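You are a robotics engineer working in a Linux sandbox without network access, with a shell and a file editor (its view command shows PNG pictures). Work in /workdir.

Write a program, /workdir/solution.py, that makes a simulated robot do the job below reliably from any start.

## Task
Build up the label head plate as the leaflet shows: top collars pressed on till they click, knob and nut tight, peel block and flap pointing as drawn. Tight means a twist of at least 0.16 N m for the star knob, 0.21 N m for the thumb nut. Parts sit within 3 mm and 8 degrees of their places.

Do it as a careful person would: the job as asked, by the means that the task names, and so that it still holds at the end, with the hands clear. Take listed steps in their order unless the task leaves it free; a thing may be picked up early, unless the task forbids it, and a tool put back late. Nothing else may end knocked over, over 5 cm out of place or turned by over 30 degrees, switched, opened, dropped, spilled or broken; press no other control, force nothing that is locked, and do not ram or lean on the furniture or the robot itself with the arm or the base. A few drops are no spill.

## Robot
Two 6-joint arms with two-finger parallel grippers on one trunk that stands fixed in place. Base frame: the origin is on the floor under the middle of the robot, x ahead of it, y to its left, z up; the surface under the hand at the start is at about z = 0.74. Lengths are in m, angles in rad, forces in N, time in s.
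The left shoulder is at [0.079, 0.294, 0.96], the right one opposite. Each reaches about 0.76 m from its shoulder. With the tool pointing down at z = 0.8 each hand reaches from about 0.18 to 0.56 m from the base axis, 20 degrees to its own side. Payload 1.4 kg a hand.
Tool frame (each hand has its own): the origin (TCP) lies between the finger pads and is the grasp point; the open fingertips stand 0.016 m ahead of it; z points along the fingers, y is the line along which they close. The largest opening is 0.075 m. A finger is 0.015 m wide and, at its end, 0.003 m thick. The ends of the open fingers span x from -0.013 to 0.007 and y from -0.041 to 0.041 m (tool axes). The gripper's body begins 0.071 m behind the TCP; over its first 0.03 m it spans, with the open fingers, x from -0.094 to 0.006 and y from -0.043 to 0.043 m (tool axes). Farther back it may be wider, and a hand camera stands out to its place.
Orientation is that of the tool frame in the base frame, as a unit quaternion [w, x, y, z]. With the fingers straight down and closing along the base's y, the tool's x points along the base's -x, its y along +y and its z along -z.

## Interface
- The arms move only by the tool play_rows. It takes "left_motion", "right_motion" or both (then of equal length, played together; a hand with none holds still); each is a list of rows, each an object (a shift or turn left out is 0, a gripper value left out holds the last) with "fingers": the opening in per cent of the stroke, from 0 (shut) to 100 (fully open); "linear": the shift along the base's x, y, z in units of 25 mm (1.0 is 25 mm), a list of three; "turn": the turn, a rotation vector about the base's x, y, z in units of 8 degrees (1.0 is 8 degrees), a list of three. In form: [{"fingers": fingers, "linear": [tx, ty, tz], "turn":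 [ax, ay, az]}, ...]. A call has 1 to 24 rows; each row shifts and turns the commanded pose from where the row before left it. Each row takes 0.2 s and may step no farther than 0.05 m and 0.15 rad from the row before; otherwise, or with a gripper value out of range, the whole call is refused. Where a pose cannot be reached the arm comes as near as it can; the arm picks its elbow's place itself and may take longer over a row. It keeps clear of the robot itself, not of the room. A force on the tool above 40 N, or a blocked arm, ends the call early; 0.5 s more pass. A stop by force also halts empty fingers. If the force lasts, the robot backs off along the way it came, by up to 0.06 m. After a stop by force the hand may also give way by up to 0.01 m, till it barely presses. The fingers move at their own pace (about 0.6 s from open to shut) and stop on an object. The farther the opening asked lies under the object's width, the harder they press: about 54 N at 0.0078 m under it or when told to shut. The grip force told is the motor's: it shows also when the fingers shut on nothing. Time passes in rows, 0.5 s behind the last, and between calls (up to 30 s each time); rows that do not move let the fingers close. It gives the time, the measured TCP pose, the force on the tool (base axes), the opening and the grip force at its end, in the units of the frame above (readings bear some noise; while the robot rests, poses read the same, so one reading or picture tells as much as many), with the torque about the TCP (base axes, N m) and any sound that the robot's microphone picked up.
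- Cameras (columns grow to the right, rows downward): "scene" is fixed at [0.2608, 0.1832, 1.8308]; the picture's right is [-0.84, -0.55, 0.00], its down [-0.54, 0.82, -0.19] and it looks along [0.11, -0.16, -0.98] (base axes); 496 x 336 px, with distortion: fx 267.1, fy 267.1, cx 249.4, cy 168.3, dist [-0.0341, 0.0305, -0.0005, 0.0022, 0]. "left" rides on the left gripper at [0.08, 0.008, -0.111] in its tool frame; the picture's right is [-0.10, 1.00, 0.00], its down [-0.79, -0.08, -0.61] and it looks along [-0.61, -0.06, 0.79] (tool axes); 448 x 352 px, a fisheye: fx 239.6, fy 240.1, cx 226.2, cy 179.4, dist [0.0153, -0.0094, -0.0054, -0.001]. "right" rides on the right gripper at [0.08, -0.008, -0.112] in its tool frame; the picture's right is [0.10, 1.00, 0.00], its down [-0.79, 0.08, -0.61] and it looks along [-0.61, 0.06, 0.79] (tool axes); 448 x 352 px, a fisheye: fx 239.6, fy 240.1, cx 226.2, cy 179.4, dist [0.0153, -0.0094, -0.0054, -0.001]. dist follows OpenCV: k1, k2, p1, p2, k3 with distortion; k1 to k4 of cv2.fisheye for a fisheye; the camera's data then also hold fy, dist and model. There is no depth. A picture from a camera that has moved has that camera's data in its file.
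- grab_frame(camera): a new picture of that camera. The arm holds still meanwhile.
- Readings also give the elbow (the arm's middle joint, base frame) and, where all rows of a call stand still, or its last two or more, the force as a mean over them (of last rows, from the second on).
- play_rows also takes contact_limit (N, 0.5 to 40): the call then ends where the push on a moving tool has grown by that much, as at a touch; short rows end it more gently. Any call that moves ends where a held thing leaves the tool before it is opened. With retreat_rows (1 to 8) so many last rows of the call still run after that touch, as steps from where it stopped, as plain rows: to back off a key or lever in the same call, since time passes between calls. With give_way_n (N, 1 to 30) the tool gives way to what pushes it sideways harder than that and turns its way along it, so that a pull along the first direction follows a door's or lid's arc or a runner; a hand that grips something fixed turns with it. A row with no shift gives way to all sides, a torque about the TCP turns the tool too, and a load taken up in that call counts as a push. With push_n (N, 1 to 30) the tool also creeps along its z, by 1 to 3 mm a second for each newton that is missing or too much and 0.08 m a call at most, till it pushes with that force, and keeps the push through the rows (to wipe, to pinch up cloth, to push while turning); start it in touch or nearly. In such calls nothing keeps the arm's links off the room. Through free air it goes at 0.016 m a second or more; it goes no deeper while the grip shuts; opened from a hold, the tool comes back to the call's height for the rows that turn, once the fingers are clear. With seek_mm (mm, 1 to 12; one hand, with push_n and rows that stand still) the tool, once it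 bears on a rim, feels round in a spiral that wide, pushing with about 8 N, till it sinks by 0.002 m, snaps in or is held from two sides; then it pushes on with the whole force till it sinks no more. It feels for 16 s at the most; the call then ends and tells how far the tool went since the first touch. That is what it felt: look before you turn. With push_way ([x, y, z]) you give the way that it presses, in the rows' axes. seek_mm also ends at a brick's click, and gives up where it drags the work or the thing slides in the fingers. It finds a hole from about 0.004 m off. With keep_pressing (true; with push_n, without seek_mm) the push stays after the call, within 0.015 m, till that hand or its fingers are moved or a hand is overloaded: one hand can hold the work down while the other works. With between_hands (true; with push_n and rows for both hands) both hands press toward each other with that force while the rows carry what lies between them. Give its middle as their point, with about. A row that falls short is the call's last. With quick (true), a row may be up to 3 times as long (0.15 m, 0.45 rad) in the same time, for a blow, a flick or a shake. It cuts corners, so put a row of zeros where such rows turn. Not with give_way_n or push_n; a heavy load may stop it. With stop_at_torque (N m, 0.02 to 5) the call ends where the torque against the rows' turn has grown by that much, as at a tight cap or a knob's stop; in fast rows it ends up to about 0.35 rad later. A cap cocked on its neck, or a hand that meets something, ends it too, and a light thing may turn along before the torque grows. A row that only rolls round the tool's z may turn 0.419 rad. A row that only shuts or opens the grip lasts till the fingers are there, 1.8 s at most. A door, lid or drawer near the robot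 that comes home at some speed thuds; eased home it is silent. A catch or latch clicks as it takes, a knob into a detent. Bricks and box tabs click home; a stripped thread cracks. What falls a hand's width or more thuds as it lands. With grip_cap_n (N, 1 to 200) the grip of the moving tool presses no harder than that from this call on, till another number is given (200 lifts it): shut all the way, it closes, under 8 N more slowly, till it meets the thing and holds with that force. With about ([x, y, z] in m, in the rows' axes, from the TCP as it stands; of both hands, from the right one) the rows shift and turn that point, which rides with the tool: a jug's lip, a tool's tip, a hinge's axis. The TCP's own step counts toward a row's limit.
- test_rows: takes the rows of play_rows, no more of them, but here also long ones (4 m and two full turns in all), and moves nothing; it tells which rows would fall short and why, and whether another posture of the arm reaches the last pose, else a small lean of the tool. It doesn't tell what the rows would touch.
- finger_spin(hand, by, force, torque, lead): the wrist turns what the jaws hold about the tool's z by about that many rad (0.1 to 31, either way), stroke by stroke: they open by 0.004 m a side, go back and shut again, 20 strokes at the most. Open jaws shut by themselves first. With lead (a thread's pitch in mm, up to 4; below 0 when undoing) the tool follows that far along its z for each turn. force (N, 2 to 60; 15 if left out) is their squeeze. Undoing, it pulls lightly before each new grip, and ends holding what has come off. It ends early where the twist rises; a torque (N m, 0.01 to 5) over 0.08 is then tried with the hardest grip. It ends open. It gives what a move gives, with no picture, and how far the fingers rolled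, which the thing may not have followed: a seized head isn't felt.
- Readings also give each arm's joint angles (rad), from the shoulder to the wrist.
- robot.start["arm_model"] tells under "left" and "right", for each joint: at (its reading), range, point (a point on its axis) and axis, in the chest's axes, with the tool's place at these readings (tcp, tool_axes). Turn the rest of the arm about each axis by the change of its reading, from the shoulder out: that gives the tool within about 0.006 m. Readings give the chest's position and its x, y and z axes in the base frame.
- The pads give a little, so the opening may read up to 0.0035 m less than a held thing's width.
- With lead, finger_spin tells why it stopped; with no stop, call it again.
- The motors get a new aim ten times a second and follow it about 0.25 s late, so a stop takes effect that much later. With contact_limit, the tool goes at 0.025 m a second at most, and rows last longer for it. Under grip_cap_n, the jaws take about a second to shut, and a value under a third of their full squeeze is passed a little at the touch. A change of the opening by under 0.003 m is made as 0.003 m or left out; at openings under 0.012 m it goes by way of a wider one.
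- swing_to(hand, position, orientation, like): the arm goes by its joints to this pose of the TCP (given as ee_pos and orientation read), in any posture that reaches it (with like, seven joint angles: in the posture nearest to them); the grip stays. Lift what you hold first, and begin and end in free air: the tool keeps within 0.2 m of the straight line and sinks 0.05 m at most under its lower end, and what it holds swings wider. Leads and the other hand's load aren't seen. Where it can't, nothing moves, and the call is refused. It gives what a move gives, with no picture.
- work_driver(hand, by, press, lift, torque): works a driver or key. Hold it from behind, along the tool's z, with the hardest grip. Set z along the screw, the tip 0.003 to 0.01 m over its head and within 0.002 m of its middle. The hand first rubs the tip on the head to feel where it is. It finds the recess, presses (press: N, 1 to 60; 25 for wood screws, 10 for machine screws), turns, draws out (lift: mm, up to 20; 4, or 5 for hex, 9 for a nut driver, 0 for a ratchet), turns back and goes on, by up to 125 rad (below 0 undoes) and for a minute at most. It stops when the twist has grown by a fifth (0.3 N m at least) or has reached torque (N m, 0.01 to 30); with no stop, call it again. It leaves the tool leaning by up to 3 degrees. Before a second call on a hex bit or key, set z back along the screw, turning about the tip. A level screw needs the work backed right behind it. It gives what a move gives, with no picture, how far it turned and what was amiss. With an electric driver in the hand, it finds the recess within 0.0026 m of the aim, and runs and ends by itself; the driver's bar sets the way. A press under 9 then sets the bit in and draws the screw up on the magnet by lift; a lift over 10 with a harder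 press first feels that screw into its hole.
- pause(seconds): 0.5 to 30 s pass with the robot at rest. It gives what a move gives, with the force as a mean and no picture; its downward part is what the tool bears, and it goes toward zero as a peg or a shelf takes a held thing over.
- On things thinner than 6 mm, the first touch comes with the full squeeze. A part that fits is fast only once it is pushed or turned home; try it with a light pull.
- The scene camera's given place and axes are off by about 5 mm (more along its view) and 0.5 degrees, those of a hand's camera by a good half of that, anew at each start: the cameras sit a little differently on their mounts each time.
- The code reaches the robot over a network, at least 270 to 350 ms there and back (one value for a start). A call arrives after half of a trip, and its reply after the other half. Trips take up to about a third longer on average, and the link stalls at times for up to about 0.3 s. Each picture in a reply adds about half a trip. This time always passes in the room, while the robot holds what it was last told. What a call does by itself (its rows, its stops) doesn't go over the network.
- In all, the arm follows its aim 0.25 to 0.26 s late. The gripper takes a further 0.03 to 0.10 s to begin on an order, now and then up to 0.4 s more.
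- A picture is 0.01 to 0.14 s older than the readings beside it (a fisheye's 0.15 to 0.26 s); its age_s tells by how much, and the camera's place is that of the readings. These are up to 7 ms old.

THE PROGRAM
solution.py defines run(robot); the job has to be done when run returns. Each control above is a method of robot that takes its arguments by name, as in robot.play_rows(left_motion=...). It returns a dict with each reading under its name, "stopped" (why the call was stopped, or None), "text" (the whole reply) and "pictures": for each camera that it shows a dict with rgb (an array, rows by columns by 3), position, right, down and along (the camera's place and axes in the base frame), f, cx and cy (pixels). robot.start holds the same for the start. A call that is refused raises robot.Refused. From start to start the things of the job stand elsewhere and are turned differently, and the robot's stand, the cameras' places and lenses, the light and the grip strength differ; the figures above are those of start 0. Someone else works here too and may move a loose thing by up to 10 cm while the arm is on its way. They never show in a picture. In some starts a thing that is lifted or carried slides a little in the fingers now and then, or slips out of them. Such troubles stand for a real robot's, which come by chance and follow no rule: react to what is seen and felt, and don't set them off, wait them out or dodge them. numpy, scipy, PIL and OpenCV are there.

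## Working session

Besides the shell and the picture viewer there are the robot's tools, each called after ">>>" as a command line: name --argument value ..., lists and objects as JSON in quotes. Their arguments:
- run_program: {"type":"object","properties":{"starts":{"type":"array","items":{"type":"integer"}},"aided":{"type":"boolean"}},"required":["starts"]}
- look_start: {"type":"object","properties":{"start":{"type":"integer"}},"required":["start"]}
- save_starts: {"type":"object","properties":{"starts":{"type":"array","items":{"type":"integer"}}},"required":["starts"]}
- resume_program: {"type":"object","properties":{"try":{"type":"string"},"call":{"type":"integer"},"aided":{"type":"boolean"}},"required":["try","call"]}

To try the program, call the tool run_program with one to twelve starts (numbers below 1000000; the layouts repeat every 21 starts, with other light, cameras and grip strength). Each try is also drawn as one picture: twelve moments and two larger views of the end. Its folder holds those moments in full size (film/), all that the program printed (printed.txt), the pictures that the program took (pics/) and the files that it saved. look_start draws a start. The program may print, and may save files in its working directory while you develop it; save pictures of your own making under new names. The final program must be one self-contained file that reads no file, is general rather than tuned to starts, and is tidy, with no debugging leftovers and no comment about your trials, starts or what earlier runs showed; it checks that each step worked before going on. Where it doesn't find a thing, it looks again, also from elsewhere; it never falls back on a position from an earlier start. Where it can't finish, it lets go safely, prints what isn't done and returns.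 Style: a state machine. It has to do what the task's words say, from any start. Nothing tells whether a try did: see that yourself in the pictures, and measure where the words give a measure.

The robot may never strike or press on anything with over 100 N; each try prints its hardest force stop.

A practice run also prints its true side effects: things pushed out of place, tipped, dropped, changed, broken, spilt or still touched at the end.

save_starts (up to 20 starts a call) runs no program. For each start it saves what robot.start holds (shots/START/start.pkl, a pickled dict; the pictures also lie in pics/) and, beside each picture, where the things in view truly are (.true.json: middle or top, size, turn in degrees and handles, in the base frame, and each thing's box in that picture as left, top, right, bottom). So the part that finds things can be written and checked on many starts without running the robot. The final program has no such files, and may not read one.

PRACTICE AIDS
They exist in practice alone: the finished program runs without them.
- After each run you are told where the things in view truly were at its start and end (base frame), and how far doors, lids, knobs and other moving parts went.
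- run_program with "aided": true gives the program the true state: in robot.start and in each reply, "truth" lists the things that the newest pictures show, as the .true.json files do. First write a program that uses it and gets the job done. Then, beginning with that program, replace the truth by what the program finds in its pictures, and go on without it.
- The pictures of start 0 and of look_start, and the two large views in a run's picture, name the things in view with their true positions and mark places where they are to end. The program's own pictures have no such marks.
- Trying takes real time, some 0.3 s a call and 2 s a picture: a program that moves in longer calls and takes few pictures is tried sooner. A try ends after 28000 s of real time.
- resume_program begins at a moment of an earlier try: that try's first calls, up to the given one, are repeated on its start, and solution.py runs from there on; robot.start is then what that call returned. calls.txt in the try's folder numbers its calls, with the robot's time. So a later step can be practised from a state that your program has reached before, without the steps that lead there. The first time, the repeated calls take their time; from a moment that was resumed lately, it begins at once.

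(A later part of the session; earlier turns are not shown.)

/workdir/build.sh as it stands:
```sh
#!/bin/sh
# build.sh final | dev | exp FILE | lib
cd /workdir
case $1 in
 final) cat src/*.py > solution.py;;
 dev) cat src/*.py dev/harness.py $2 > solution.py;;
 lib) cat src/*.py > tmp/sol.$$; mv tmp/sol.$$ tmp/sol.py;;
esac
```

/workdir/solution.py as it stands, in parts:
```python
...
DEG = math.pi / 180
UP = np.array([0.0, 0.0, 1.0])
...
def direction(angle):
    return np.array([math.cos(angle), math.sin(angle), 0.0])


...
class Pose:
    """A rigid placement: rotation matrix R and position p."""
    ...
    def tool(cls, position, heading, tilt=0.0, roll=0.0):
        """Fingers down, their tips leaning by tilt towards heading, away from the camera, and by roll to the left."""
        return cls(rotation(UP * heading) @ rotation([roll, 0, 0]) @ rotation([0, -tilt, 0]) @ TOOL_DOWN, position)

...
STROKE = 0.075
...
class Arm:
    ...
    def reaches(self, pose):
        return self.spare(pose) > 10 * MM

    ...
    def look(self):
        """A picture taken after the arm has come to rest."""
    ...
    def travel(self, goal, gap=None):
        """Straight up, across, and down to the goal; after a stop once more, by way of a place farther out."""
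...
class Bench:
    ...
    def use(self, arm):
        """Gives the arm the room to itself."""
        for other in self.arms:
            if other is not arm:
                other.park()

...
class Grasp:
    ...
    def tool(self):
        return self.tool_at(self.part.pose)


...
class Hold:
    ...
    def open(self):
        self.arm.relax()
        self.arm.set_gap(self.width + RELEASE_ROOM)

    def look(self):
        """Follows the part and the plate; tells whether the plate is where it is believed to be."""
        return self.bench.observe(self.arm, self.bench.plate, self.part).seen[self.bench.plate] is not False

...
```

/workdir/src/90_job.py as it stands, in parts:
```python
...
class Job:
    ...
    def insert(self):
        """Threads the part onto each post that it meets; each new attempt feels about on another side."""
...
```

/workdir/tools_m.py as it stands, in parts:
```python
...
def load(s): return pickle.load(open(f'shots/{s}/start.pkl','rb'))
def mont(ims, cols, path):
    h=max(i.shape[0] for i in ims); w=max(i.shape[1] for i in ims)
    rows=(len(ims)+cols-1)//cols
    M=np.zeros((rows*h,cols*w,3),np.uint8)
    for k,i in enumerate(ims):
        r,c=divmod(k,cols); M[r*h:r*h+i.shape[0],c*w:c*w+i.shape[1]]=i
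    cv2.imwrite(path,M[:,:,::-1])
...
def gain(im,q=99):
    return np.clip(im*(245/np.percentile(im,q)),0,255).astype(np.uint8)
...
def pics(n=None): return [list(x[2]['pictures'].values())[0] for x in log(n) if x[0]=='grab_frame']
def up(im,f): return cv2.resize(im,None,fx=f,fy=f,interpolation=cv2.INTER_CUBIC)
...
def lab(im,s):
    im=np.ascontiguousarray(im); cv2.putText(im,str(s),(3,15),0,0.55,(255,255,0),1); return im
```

View /workdir/tmp/a.png

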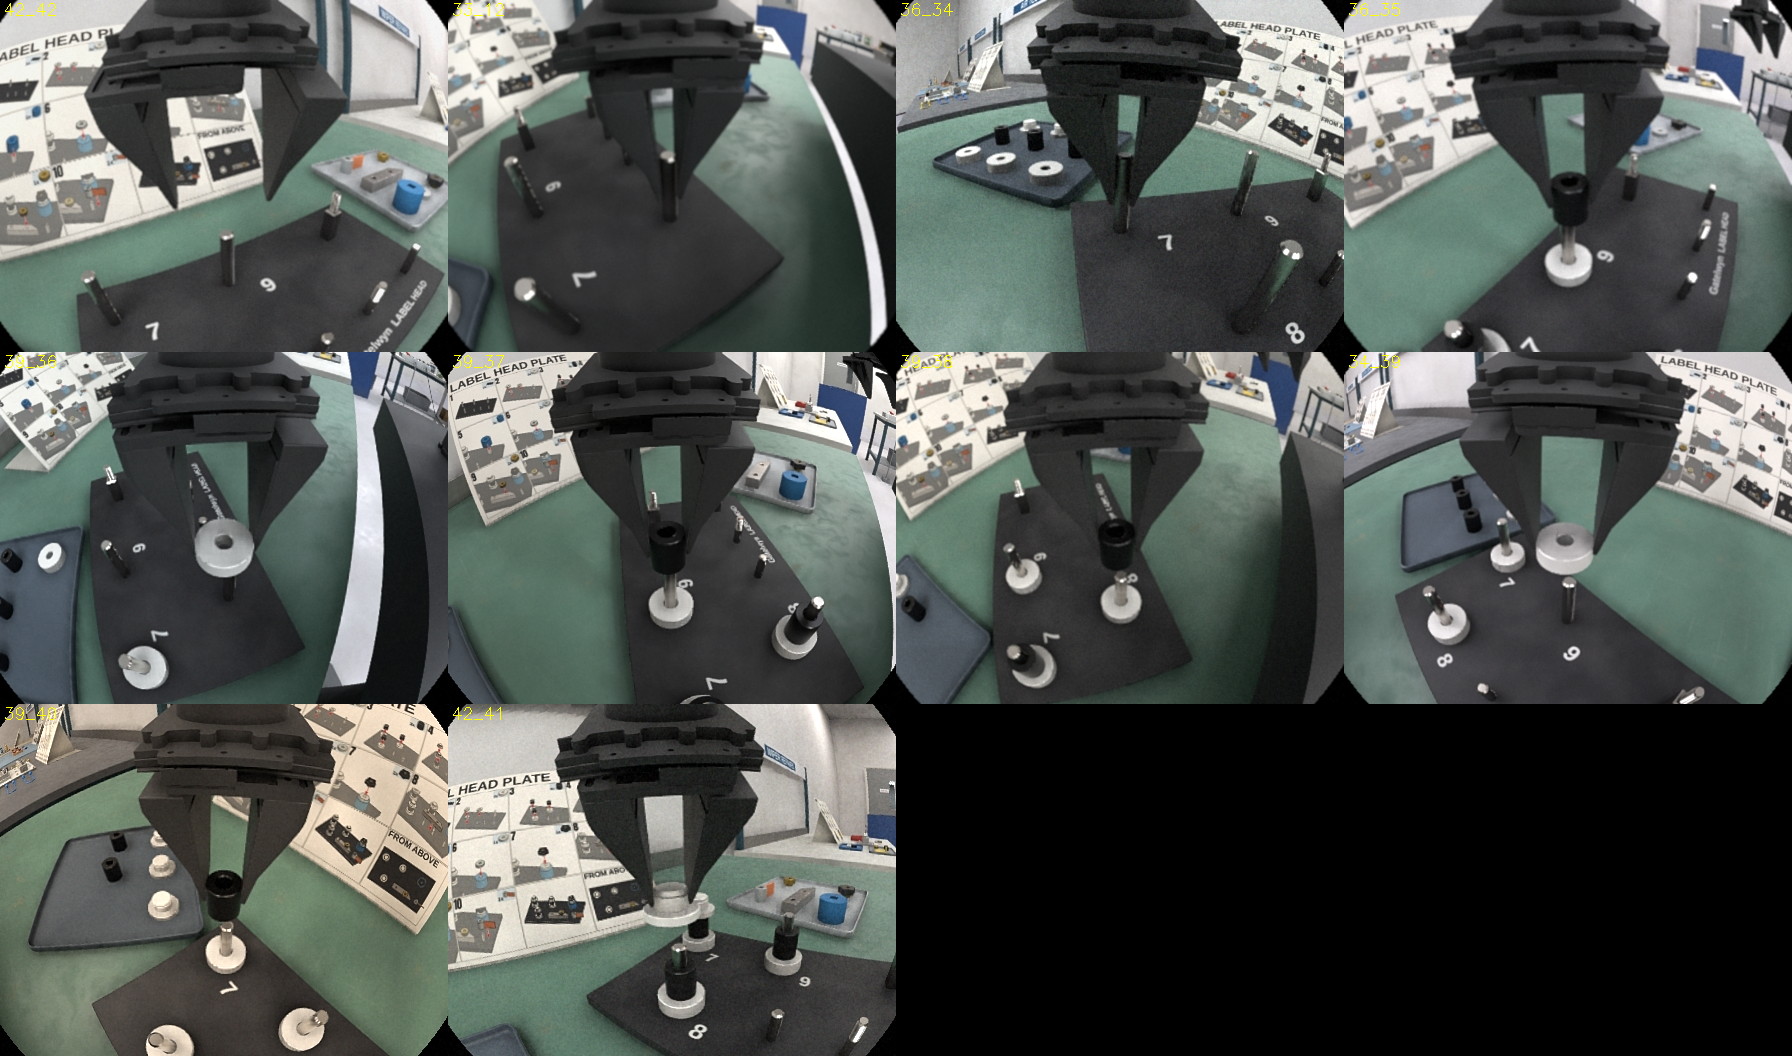

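```bash
cd /workdir && grep -n "def main" -A32 runs/023_start105/solution.py | tail -45; ls runs/023_start105/pics | grep png | tail -5; ls tmp | grep -i leaf
```

```text
753:def main(r):
754-    B=Belief(); arms={s:Arm(r,s,B) for s in('left','right')}
755-    def park(a):
756-        sg=1 if a.side=='left' else -1
757-        a.travel(Pose.tool(a.chain.base*[1,1,0]+direction(sg*65*DEG)*0.28+UP*0.95,sg*65*DEG),0.93,gap=STROKE)
758-    park(arms['left'])
759-    for side in('right','left'):
760-        a=arms[side]; sg=1 if side=='left' else -1
761-        for az,rad,z,tilt in [(10,.32,.95,-3),(0,.45,.97,15),(-24,.45,.97,15),(-48,.45,.97,15),(-50,.33,.95,-3),(-20,.32,.95,-3)]:
762-            g=Pose.tool(a.chain.base*[1,1,0]+direction(sg*az*DEG)*rad+UP*z,sg*az*DEG,tilt*DEG)
763-            if not a.reaches(g): print('unreach',side,az,rad); continue
764-            rep=a.travel(g,0.9,gap=STROKE); v=a.look()
765-            if rep['stopped'] or np.linalg.norm(a.pose.p-g.p)>0.012: print(side,az,rad,rep['stopped'],(a.pose.p-g.p)*1000)
766-        park(a)
033_left.png
036_left.png
038_left.png
039_left.png
042_left.png
leaf.pkl
leaf.py
```

```bash
cd /workdir && sed -n 766,790p runs/023_start105/solution.py; cat > dev/e_leaf.py <<'E'
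def main(r):
    b=Bench(r); a=b.arms[0]; b.use(a)
    for az in (0,18,36):
        g=Pose.tool(a.base+direction(az*DEG)*.45+UP*.90,az*DEG,22*DEG)
        if a.reaches(g): a.travel(g,STROKE); a.look()
E
./build.sh dev dev/e_leaf.py; python -c "
import pickle; x=pickle.load(open('tmp/leaf.pkl','rb')); print(type(x), len(x))"
```

```text
        park(a)
<class 'list'> 12
```

>>> run_program --starts '[117,118,119,120,121,122,123,124,125]' --aided true

```text
start 117: the program ran to its end; ended at 19 s after 8 calls; force stops 0; side effects: none; picture: runs/043_start117/film.png
truly, at the start (base frame, m): label head plate middle [0.363, -0.194, 0.774], turned -10.0 degrees; flat collar middle [0.375, 0.114, 0.75], turned -71.0 degrees; guide roller middle [0.439, 0.136, 0.757], turned -71.0 degrees; flat collar middle [0.396, 0.051, 0.75], turned -71.0 degrees; guide roller middle [0.461, 0.074, 0.757], turned -71.0 degrees; flat collar middle [0.418, -0.011, 0.75], turned -71.0 degrees; guide roller middle [0.482, 0.011, 0.757], turned -71.0 degrees; drive roller middle [0.279, -0.466, 0.761], turned -60.0 degrees; clamp disc middle [0.312, -0.523, 0.748], turned -60.0 degrees; peel block middle [0.355, -0.463, 0.753], turned -60.0 degrees; wipe-down flap middle [0.408, -0.422, 0.757], turned -60.0 degrees; clip-on collar middle [0.503, 0.158, 0.753], turned 19.0 degrees; clip-on collar middle [0.525, 0.096, 0.753], turned 19.0 degrees; clip-on collar middle [0.547, 0.034, 0.753], turned 19.0 degrees; star knob middle [0.343, -0.577, 0.753], turned 30.0 degrees; thumb nut middle [0.459, -0.514, 0.752], turned 30.0 degrees
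truly, at the end (base frame, m): label head plate middle [0.363, -0.194, 0.774], turned -10.0 degrees; flat collar middle [0.375, 0.114, 0.75], turned -71.0 degrees; guide roller middle [0.439, 0.136, 0.757], turned -71.0 degrees; flat collar middle [0.396, 0.051, 0.75], turned -71.0 degrees; guide roller middle [0.461, 0.074, 0.757], turned -71.0 degrees; flat collar middle [0.418, -0.011, 0.75], turned -71.0 degrees; guide roller middle [0.482, 0.011, 0.757], turned -71.0 degrees; drive roller middle [0.279, -0.466, 0.761], turned -60.0 degrees; clamp disc middle [0.312, -0.523, 0.748], turned -60.0 degrees; peel block middle [0.355, -0.463, 0.753], turned -60.0 degrees; wipe-down flap middle [0.408, -0.422, 0.757], turned -60.0 degrees; clip-on collar middle [0.503, 0.158, 0.753], turned 19.0 degrees; clip-on collar middle [0.525, 0.096, 0.753], turned 19.0 degrees; clip-on collar middle [0.547, 0.034, 0.753], turned 19.0 degrees; star knob middle [0.343, -0.577, 0.753], turned 30.0 degrees; thumb nut middle [0.459, -0.514, 0.752], turned 30.0 degrees
calls 9 pics 4 t 18.5 real 18

start 118: the program ran to its end; ended at 20 s after 8 calls; force stops 0; side effects: none; picture: runs/043_start118/film.png
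truly, at the start (base frame, m): label head plate middle [0.613, -0.034, 0.774], turned 9.0 degrees; flat collar middle [0.436, 0.267, 0.75], turned -59.0 degrees; guide roller middle [0.494, 0.303, 0.757], turned -59.0 degrees; flat collar middle [0.47, 0.211, 0.75], turned -59.0 degrees; guide roller middle [0.528, 0.246, 0.757], turned -59.0 degrees; flat collar middle [0.504, 0.154, 0.75], turned -59.0 degrees; guide roller middle [0.562, 0.19, 0.757], turned -59.0 degrees; drive roller middle [0.467, -0.331, 0.761], turned -52.0 degrees; clamp disc middle [0.508, -0.383, 0.748], turned -52.0 degrees; peel block middle [0.543, -0.317, 0.753], turned -52.0 degrees; wipe-down flap middle [0.589, -0.269, 0.757], turned -52.0 degrees; clip-on collar middle [0.552, 0.338, 0.753], turned 31.0 degrees; clip-on collar middle [0.586, 0.281, 0.753], turned 31.0 degrees; clip-on collar middle [0.621, 0.225, 0.753], turned 31.0 degrees; star knob middle [0.546, -0.432, 0.753], turned 38.0 degrees; thumb nut middle [0.652, -0.354, 0.752], turned 38.0 degrees
truly, at the end (base frame, m): label head plate middle [0.613, -0.034, 0.774], turned 9.0 degrees; flat collar middle [0.436, 0.267, 0.75], turned -59.0 degrees; guide roller middle [0.494, 0.303, 0.757], turned -59.0 degrees; flat collar middle [0.47, 0.211, 0.75], turned -59.0 degrees; guide roller middle [0.528, 0.246, 0.757], turned -59.0 degrees; flat collar middle [0.504, 0.154, 0.75], turned -59.0 degrees; guide roller middle [0.562, 0.19, 0.757], turned -59.0 degrees; drive roller middle [0.467, -0.331, 0.761], turned -52.0 degrees; clamp disc middle [0.508, -0.383, 0.748], turned -52.0 degrees; peel block middle [0.543, -0.317, 0.753], turned -52.0 degrees; wipe-down flap middle [0.589, -0.269, 0.757], turned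 -52.0 degrees; clip-on collar middle [0.552, 0.338, 0.753], turned 31.0 degrees; clip-on collar middle [0.586, 0.281, 0.753], turned 31.0 degrees; clip-on collar middle [0.621, 0.225, 0.753], turned 31.0 degrees; star knob middle [0.546, -0.432, 0.753], turned 38.0 degrees; thumb nut middle [0.652, -0.354, 0.752], turned 38.0 degrees
calls 9 pics 4 t 18.9 real 13

start 119: the program ran to its end; ended at 23 s after 10 calls; force stops 0; side effects: none; picture: runs/043_start119/film.png
truly, at the start (base frame, m): label head plate middle [0.328, -0.18, 0.774], turned -148.0 degrees; flat collar middle [0.355, 0.23, 0.75], turned -109.0 degrees; guide roller middle [0.419, 0.207, 0.757], turned -109.0 degrees; flat collar middle [0.334, 0.167, 0.75], turned -109.0 degrees; guide roller middle [0.398, 0.145, 0.757], turned -109.0 degrees; flat collar middle [0.312, 0.105, 0.75], turned -109.0 degrees; guide roller middle [0.377, 0.083, 0.757], turned -109.0 degrees; drive roller middle [0.428, -0.425, 0.761], turned -121.0 degrees; clamp disc middle [0.394, -0.481, 0.748], turned -121.0 degrees; peel block middle [0.467, -0.49, 0.753], turned -121.0 degrees; wipe-down flap middle [0.529, -0.517, 0.757], turned -121.0 degrees; clip-on collar middle [0.484, 0.185, 0.753], turned -19.0 degrees; clip-on collar middle [0.462, 0.123, 0.753], turned -19.0 degrees; clip-on collar middle [0.441, 0.061, 0.753], turned -19.0 degrees; star knob middle [0.361, -0.534, 0.753], turned -31.0 degrees; thumb nut middle [0.472, -0.606, 0.752], turned -31.0 degrees
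truly, at the end (base frame, m): label head plate middle [0.328, -0.18, 0.774], turned -148.0 degrees; flat collar middle [0.355, 0.23, 0.75], turned -109.0 degrees; guide roller middle [0.419, 0.207, 0.757], turned -109.0 degrees; flat collar middle [0.334, 0.167, 0.75], turned -109.0 degrees; guide roller middle [0.398, 0.145, 0.757], turned -109.0 degrees; flat collar middle [0.312, 0.105, 0.75], turned -109.0 degrees; guide roller middle [0.377, 0.083, 0.757], turned -109.0 degrees; drive roller middle [0.428, -0.425, 0.761], turned -121.0 degrees; clamp disc middle [0.394, -0.481, 0.748], turned -121.0 degrees; peel block middle [0.467, -0.49, 0.753], turned -121.0 degrees; wipe-down flap middle [0.529, -0.517, 0.757], turned -121.0 degrees; clip-on collar middle [0.484, 0.185, 0.753], turned -19.0 degrees; clip-on collar middle [0.462, 0.123, 0.753], turned -19.0 degrees; clip-on collar middle [0.441, 0.061, 0.753], turned -19.0 degrees; star knob middle [0.361, -0.534, 0.753], turned -31.0 degrees; thumb nut middle [0.472, -0.606, 0.752], turned -31.0 degrees
calls 11 pics 5 t 21.4 real 18

start 120: the program ran to its end; ended at 19 s after 9 calls; force stops 0; side effects: none; picture: runs/043_start120/film.png
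truly, at the start (base frame, m): label head plate middle [0.4, -0.192, 0.774], turned 1.0 degrees; flat collar middle [0.417, 0.084, 0.75], turned -54.0 degrees; guide roller middle [0.472, 0.124, 0.757], turned -54.0 degrees; flat collar middle [0.456, 0.03, 0.75], turned -54.0 degrees; guide roller middle [0.511, 0.071, 0.757], turned -54.0 degrees; flat collar middle [0.495, -0.023, 0.75], turned -54.0 degrees; guide roller middle [0.55, 0.018, 0.757], turned -54.0 degrees; drive roller middle [0.4, -0.39, 0.761], turned -122.0 degrees; clamp disc middle [0.365, -0.445, 0.748], turned -122.0 degrees; peel block middle [0.439, -0.456, 0.753], turned -122.0 degrees; wipe-down flap middle [0.5, -0.484, 0.757], turned -122.0 degrees; clip-on collar middle [0.527, 0.164, 0.753], turned 36.0 degrees; clip-on collar middle [0.566, 0.111, 0.753], turned 36.0 degrees; clip-on collar middle [0.605, 0.058, 0.753], turned 36.0 degrees; star knob middle [0.332, -0.498, 0.753], turned -32.0 degrees; thumb nut middle [0.442, -0.572, 0.752], turned -32.0 degrees
truly, at the end (base frame, m): label head plate middle [0.4, -0.192, 0.774], turned 1.0 degrees; flat collar middle [0.417, 0.084, 0.75], turned -54.0 degrees; guide roller middle [0.472, 0.124, 0.757], turned -54.0 degrees; flat collar middle [0.456, 0.03, 0.75], turned -54.0 degrees; guide roller middle [0.511, 0.071, 0.757], turned -54.0 degrees; flat collar middle [0.495, -0.023, 0.75], turned -54.0 degrees; guide roller middle [0.55, 0.018, 0.757], turned -54.0 degrees; drive roller middle [0.4, -0.39, 0.761], turned -122.0 degrees; clamp disc middle [0.365, -0.445, 0.748], turned -122.0 degrees; peel block middle [0.439, -0.456, 0.753], turned -122.0 degrees; wipe-down flap middle [0.5, -0.484, 0.757], turned -122.0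 degrees; clip-on collar middle [0.527, 0.164, 0.753], turned 36.0 degrees; clip-on collar middle [0.566, 0.111, 0.753], turned 36.0 degrees; clip-on collar middle [0.605, 0.058, 0.753], turned 36.0 degrees; star knob middle [0.332, -0.498, 0.753], turned -32.0 degrees; roller tray middle [0.511, 0.071, 0.746], turned -54.0 degrees
calls 10 pics 5 t 18.2 real 14

start 121: the program ran to its end; ended at 19 s after 9 calls; force stops 0; side effects: none; picture: runs/043_start121/film.png
truly, at the start (base frame, m): label head plate middle [0.42, -0.145, 0.774], turned 14.0 degrees; flat collar middle [0.435, 0.259, 0.75], turned -92.0 degrees; guide roller middle [0.503, 0.257, 0.757], turned -92.0 degrees; flat collar middle [0.434, 0.193, 0.75], turned -92.0 degrees; guide roller middle [0.502, 0.191, 0.757], turned -92.0 degrees; flat collar middle [0.432, 0.127, 0.75], turned -92.0 degrees; guide roller middle [0.5, 0.125, 0.757], turned -92.0 degrees; drive roller middle [0.353, -0.371, 0.761], turned -89.0 degrees; clamp disc middle [0.354, -0.437, 0.748], turned -89.0 degrees; peel block middle [0.422, -0.404, 0.753], turned -89.0 degrees; wipe-down flap middle [0.487, -0.394, 0.757], turned -89.0 degrees; clip-on collar middle [0.571, 0.255, 0.753], turned -2.0 degrees; clip-on collar middle [0.57, 0.189, 0.753], turned -2.0 degrees; clip-on collar middle [0.568, 0.123, 0.753], turned -2.0 degrees; star knob middle [0.356, -0.499, 0.753], turned 1.0 degrees; thumb nut middle [0.488, -0.499, 0.752], turned 1.0 degrees
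truly, at the end (base frame, m): label head plate middle [0.42, -0.145, 0.774], turned 14.0 degrees; flat collar middle [0.435, 0.259, 0.75], turned -92.0 degrees; guide roller middle [0.503, 0.257, 0.757], turned -92.0 degrees; flat collar middle [0.434, 0.193, 0.75], turned -92.0 degrees; guide roller middle [0.502, 0.191, 0.757], turned -92.0 degrees; flat collar middle [0.432, 0.127, 0.75], turned -92.0 degrees; guide roller middle [0.5, 0.125, 0.757], turned -92.0 degrees; drive roller middle [0.353, -0.371, 0.761], turned -89.0 degrees; clamp disc middle [0.354, -0.437, 0.748], turned -89.0 degrees; peel block middle [0.422, -0.404, 0.753], turned -89.0 degrees; wipe-down flap middle [0.487, -0.394, 0.757], turned -89.0 degrees; clip-on collar middle [0.571, 0.255, 0.753], turned -2.0 degrees; clip-on collar middle [0.57, 0.189, 0.753], turned -2.0 degrees; clip-on collar middle [0.568, 0.123, 0.753], turned -2.0 degrees; star knob middle [0.356, -0.499, 0.753], turned 1.0 degrees; thumb nut middle [0.488, -0.499, 0.752], turned 1.0 degrees
calls 10 pics 5 t 17.6 real 17

start 122: the program ran to its end; ended at 18 s after 7 calls; force stops 0; side effects: none; picture: runs/043_start122/film.png
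truly, at the start (base frame, m): label head plate middle [0.461, -0.176, 0.774], turned 11.0 degrees; flat collar middle [0.406, 0.176, 0.75], turned -86.0 degrees; guide roller middle [0.473, 0.181, 0.757], turned -86.0 degrees; flat collar middle [0.41, 0.11, 0.75], turned -86.0 degrees; guide roller middle [0.478, 0.115, 0.757], turned -86.0 degrees; flat collar middle [0.415, 0.045, 0.75], turned -86.0 degrees; guide roller middle [0.483, 0.05, 0.757], turned -86.0 degrees; drive roller middle [0.445, -0.394, 0.761], turned -83.0 degrees; clamp disc middle [0.453, -0.46, 0.748], turned -83.0 degrees; peel block middle [0.517, -0.421, 0.753], turned -83.0 degrees; wipe-down flap middle [0.581, -0.404, 0.757], turned -83.0 degrees; clip-on collar middle [0.541, 0.186, 0.753], turned 4.0 degrees; clip-on collar middle [0.546, 0.12, 0.753], turned 4.0 degrees; clip-on collar middle [0.551, 0.055, 0.753], turned 4.0 degrees; star knob middle [0.461, -0.521, 0.753], turned 7.0 degrees; thumb nut middle [0.592, -0.509, 0.752], turned 7.0 degrees
truly, at the end (base frame, m): label head plate middle [0.461, -0.176, 0.774], turned 11.0 degrees; flat collar middle [0.406, 0.176, 0.75], turned -86.0 degrees; guide roller middle [0.473, 0.181, 0.757], turned -86.0 degrees; flat collar middle [0.41, 0.11, 0.75], turned -86.0 degrees; guide roller middle [0.478, 0.115, 0.757], turned -86.0 degrees; flat collar middle [0.415, 0.045, 0.75], turned -86.0 degrees; guide roller middle [0.483, 0.05, 0.757], turned -86.0 degrees; drive roller middle [0.445, -0.394, 0.761], turned -83.0 degrees; peel block middle [0.517, -0.421, 0.753], turned -83.0 degrees; wipe-down flap middle [0.581, -0.404, 0.757], turned -83.0 degrees; clip-on collar middle [0.541, 0.186, 0.753], turned 4.0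 degrees; clip-on collar middle [0.546, 0.12, 0.753], turned 4.0 degrees; clip-on collar middle [0.551, 0.055, 0.753], turned 4.0 degrees; star knob middle [0.461, -0.521, 0.753], turned 7.0 degrees; thumb nut middle [0.592, -0.509, 0.752], turned 7.0 degrees; roller tray middle [0.478, 0.115, 0.746], turned -86.0 degrees
calls 8 pics 3 t 17.8 real 13

start 123: the program ran to its end; ended at 20 s after 10 calls; force stops 0; side effects: none; picture: runs/043_start123/film.png
truly, at the start (base frame, m): label head plate middle [0.456, -0.154, 0.774], turned -163.0 degrees; flat collar middle [0.441, 0.25, 0.75], turned -115.0 degrees; guide roller middle [0.503, 0.221, 0.757], turned -115.0 degrees; flat collar middle [0.414, 0.19, 0.75], turned -115.0 degrees; guide roller middle [0.476, 0.161, 0.757], turned -115.0 degrees; flat collar middle [0.386, 0.13, 0.75], turned -115.0 degrees; guide roller middle [0.448, 0.101, 0.757], turned -115.0 degrees; drive roller middle [0.465, -0.384, 0.761], turned -111.0 degrees; clamp disc middle [0.442, -0.445, 0.748], turned -111.0 degrees; peel block middle [0.516, -0.441, 0.753], turned -111.0 degrees; wipe-down flap middle [0.581, -0.456, 0.757], turned -111.0 degrees; clip-on collar middle [0.565, 0.193, 0.753], turned -25.0 degrees; clip-on collar middle [0.538, 0.133, 0.753], turned -25.0 degrees; clip-on collar middle [0.51, 0.073, 0.753], turned -25.0 degrees; star knob middle [0.419, -0.503, 0.753], turned -21.0 degrees; thumb nut middle [0.541, -0.554, 0.752], turned -21.0 degrees
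truly, at the end (base frame, m): label head plate middle [0.456, -0.154, 0.774], turned -163.0 degrees; flat collar middle [0.441, 0.25, 0.75], turned -115.0 degrees; guide roller middle [0.503, 0.221, 0.757], turned -115.0 degrees; flat collar middle [0.414, 0.19, 0.75], turned -115.0 degrees; guide roller middle [0.476, 0.161, 0.757], turned -115.0 degrees; flat collar middle [0.386, 0.13, 0.75], turned -115.0 degrees; guide roller middle [0.448, 0.101, 0.757], turned -115.0 degrees; drive roller middle [0.465, -0.384, 0.761], turned -111.0 degrees; clamp disc middle [0.442, -0.445, 0.748], turned -111.0 degrees; peel block middle [0.516, -0.441, 0.753], turned -111.0 degrees; wipe-down flap middle [0.581, -0.456, 0.757], turned -111.0 degrees; clip-on collar middle [0.565, 0.193, 0.753], turned -25.0 degrees; clip-on collar middle [0.538, 0.133, 0.753], turned -25.0 degrees; clip-on collar middle [0.51, 0.073, 0.753], turned -25.0 degrees; star knob middle [0.419, -0.503, 0.753], turned -21.0 degrees; thumb nut middle [0.541, -0.554, 0.752], turned -21.0 degrees
calls 11 pics 6 t 18.5 real 17

start 124: the program ran to its end; ended at 18 s after 7 calls; force stops 0; side effects: none; picture: runs/043_start124/film.png
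truly, at the start (base frame, m): label head plate middle [0.359, -0.191, 0.774], turned -162.0 degrees; flat collar middle [0.389, 0.219, 0.75], turned -128.0 degrees; guide roller middle [0.443, 0.178, 0.757], turned -128.0 degrees; flat collar middle [0.349, 0.167, 0.75], turned -128.0 degrees; guide roller middle [0.403, 0.126, 0.757], turned -128.0 degrees; flat collar middle [0.308, 0.115, 0.75], turned -128.0 degrees; guide roller middle [0.362, 0.073, 0.757], turned -128.0 degrees; drive roller middle [0.487, -0.396, 0.761], turned -92.0 degrees; clamp disc middle [0.485, -0.462, 0.748], turned -92.0 degrees; peel block middle [0.554, -0.433, 0.753], turned -92.0 degrees; wipe-down flap middle [0.62, -0.427, 0.757], turned -92.0 degrees; clip-on collar middle [0.497, 0.136, 0.753], turned -38.0 degrees; clip-on collar middle [0.456, 0.084, 0.753], turned -38.0 degrees; clip-on collar middle [0.416, 0.032, 0.753], turned -38.0 degrees; star knob middle [0.483, -0.524, 0.753], turned -2.0 degrees; thumb nut middle [0.615, -0.532, 0.752], turned -2.0 degrees
truly, at the end (base frame, m): label head plate middle [0.359, -0.191, 0.774], turned -162.0 degrees; flat collar middle [0.389, 0.219, 0.75], turned -128.0 degrees; guide roller middle [0.443, 0.178, 0.757], turned -128.0 degrees; flat collar middle [0.349, 0.167, 0.75], turned -128.0 degrees; guide roller middle [0.403, 0.126, 0.757], turned -128.0 degrees; flat collar middle [0.308, 0.115, 0.75], turned -128.0 degrees; guide roller middle [0.362, 0.073, 0.757], turned -128.0 degrees; drive roller middle [0.487, -0.396, 0.761], turned -92.0 degrees; clamp disc middle [0.485, -0.462, 0.748], turned -92.0 degrees; peel block middle [0.554, -0.433, 0.753], turned -92.0 degrees; wipe-down flap middle [0.62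, -0.427, 0.757], turned -92.0 degrees; clip-on collar middle [0.497, 0.136, 0.753], turned -38.0 degrees; clip-on collar middle [0.456, 0.084, 0.753], turned -38.0 degrees; clip-on collar middle [0.416, 0.032, 0.753], turned -38.0 degrees; star knob middle [0.483, -0.524, 0.753], turned -2.0 degrees; thumb nut middle [0.615, -0.532, 0.752], turned -2.0 degrees
calls 8 pics 3 t 17.5 real 14

start 125: the program ran to its end; ended at 20 s after 10 calls; force stops 0; side effects: none; picture: runs/043_start125/film.png
truly, at the start (base frame, m): label head plate middle [0.436, -0.159, 0.774], turned -172.0 degrees; flat collar middle [0.397, 0.182, 0.75], turned -87.0 degrees; guide roller middle [0.465, 0.186, 0.757], turned -87.0 degrees; flat collar middle [0.4, 0.117, 0.75], turned -87.0 degrees; guide roller middle [0.468, 0.12, 0.757], turned -87.0 degrees; flat collar middle [0.404, 0.051, 0.75], turned -87.0 degrees; guide roller middle [0.472, 0.054, 0.757], turned -87.0 degrees; drive roller middle [0.443, -0.366, 0.761], turned -95.0 degrees; clamp disc middle [0.437, -0.431, 0.748], turned -95.0 degrees; peel block middle [0.508, -0.407, 0.753], turned -95.0 degrees; wipe-down flap middle [0.574, -0.404, 0.757], turned -95.0 degrees; clip-on collar middle [0.533, 0.19, 0.753], turned 3.0 degrees; clip-on collar middle [0.536, 0.124, 0.753], turned 3.0 degrees; clip-on collar middle [0.54, 0.058, 0.753], turned 3.0 degrees; star knob middle [0.432, -0.493, 0.753], turned -5.0 degrees; thumb nut middle [0.563, -0.509, 0.752], turned -5.0 degrees
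truly, at the end (base frame, m): label head plate middle [0.436, -0.159, 0.774], turned -172.0 degrees; flat collar middle [0.397, 0.182, 0.75], turned -87.0 degrees; guide roller middle [0.465, 0.186, 0.757], turned -87.0 degrees; flat collar middle [0.4, 0.117, 0.75], turned -87.0 degrees; guide roller middle [0.468, 0.12, 0.757], turned -87.0 degrees; flat collar middle [0.404, 0.051, 0.75], turned -87.0 degrees; guide roller middle [0.472, 0.054, 0.757], turned -87.0 degrees; drive roller middle [0.443, -0.366, 0.761], turned -95.0 degrees; clamp disc middle [0.437, -0.431, 0.748], turned -95.0 degrees; peel block middle [0.508, -0.407, 0.753], turned -95.0 degrees; wipe-down flap middle [0.574, -0.404, 0.757], turned -95.0 degrees; clip-on collar middle [0.533, 0.19, 0.753], turned 3.0 degrees; clip-on collar middle [0.536, 0.124, 0.753], turned 3.0 degrees; clip-on collar middle [0.54, 0.058, 0.753], turned 3.0 degrees; star knob middle [0.432, -0.493, 0.753], turned -5.0 degrees; thumb nut middle [0.563, -0.509, 0.752], turned -5.0 degrees
calls 11 pics 6 t 19.0 real 17
```

```bash
cd /workdir && ./build.sh final && cat > tmp/leaf2.py <<'E'
import sys; sys.path.insert(0,"/workdir")
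import tools_m as M, numpy as np, cv2
ims=[]
for s in range(117,126):
    best=None
    for p in M.pics('43_%d'%s):
        im=np.asarray(p['rgb']); f=im.astype(np.float32); g=f.mean(2)
        tab=(2*f[...,1]-f[...,0]-f[...,2])>0.055*(f.sum(2)+20)
        t=np.median(g[tab]); b=cv2.blur(g,(21,21))
        hp=cv2.blur(np.abs(cv2.GaussianBlur(g,(0,0),1)-cv2.GaussianBlur(g,(0,0),3)),(21,21))
        m=(b>1.0*t)&(hp>0.035*b)&(cv2.blur(np.float32(tab),(21,21))<.05)
        sc=cv2.morphologyEx(np.uint8(m),cv2.MORPH_OPEN,np.ones((25,25),np.uint8)).sum()
        if best is None or sc>best[0]: best=(sc,im)
    ims.append(M.lab(M.up(M.gain(best[1])[::-1,::-1][30:280].copy(),1.4),s))
M.mont(ims,3,'tmp/a.png')
E
python tmp/leaf2.py && echo ok
```

```text
ok
```

View /workdir/tmp/a.png

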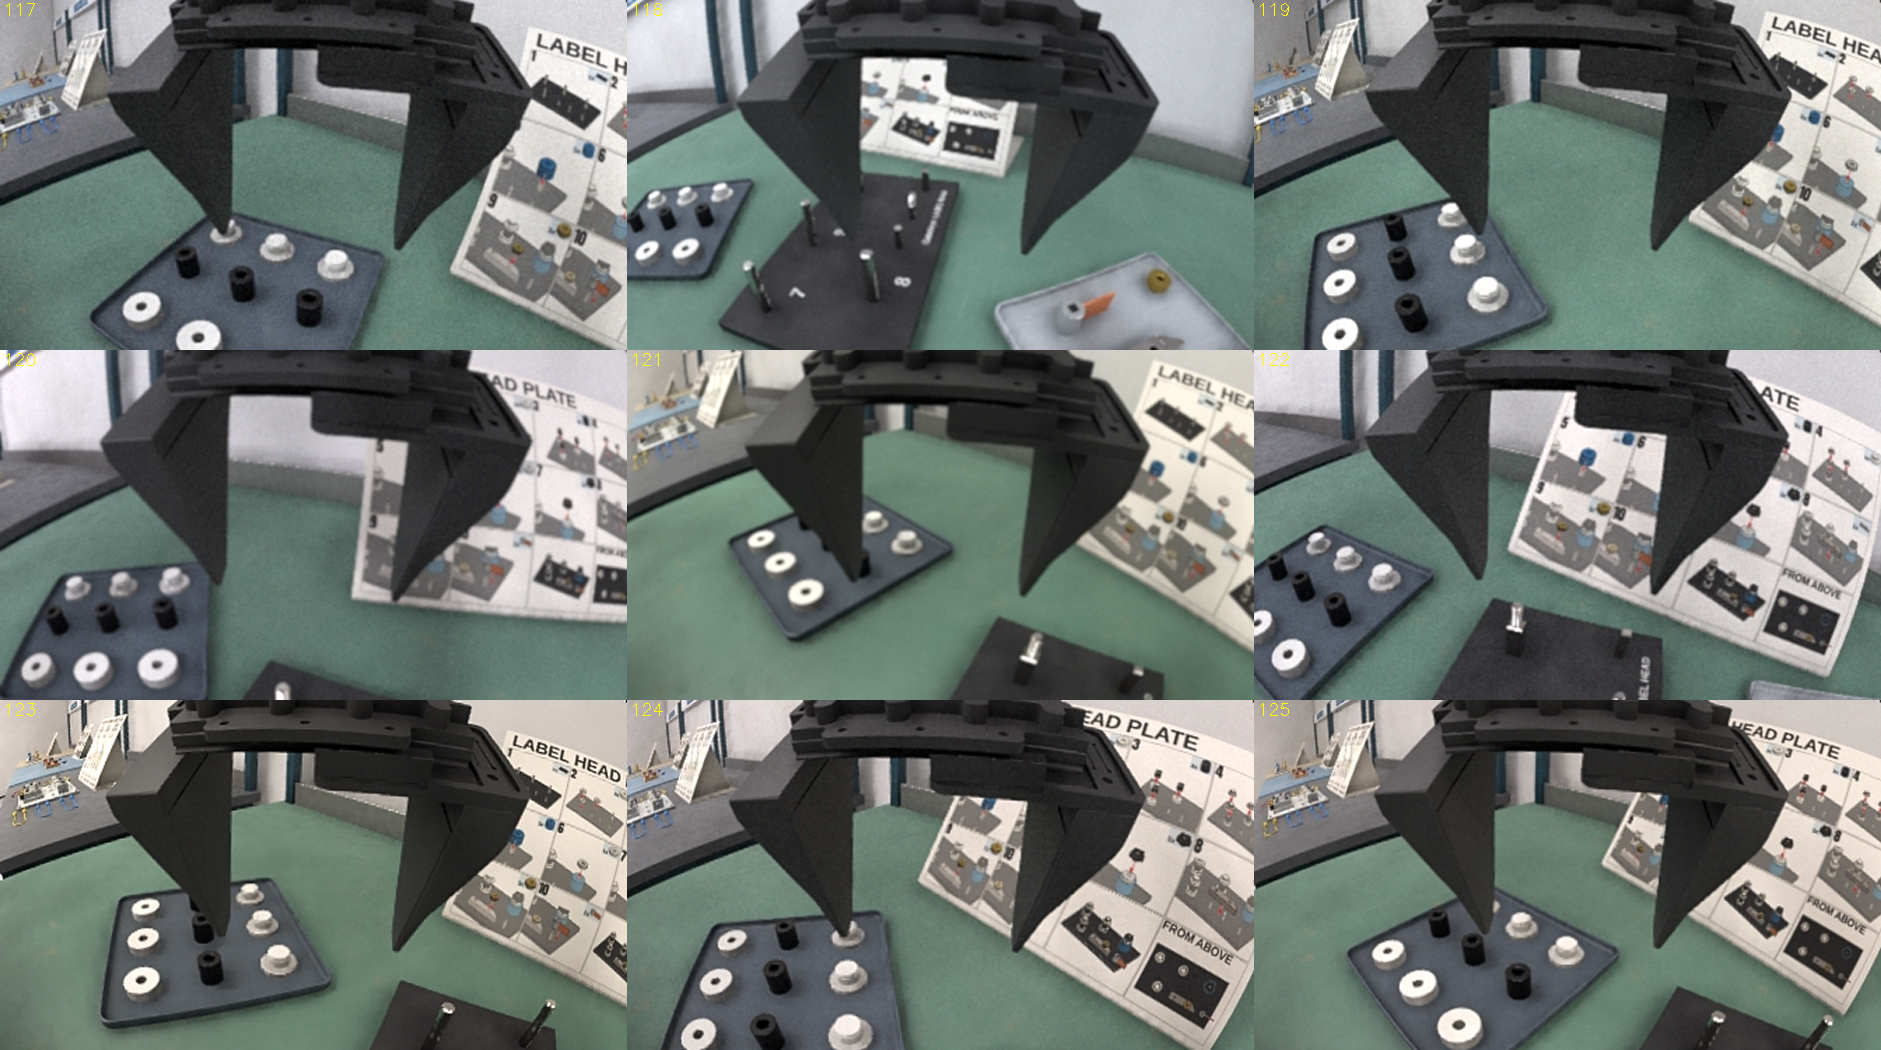

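```bash
cd /workdir && ./build.sh final && python -m py_compile solution.py && grep -n -E "open\(|print\(|truth|pickle" solution.py; wc -l solution.py; md5sum solution.py; cp -r src src_bak_044
```

```text
1904:    def open(self):
2029:                print("refused:", refusal)
2164:            hold.open()
2195:        hold.open()
2273:        hold.open()
2310:        hold.open()
2344:            hold.open()
2351:            print("not done:", ", ".join(step.shape.name for step in self.steps))
2355 solution.py
5905849f87b4c5eb43b040fb0cbf1372  solution.py
```

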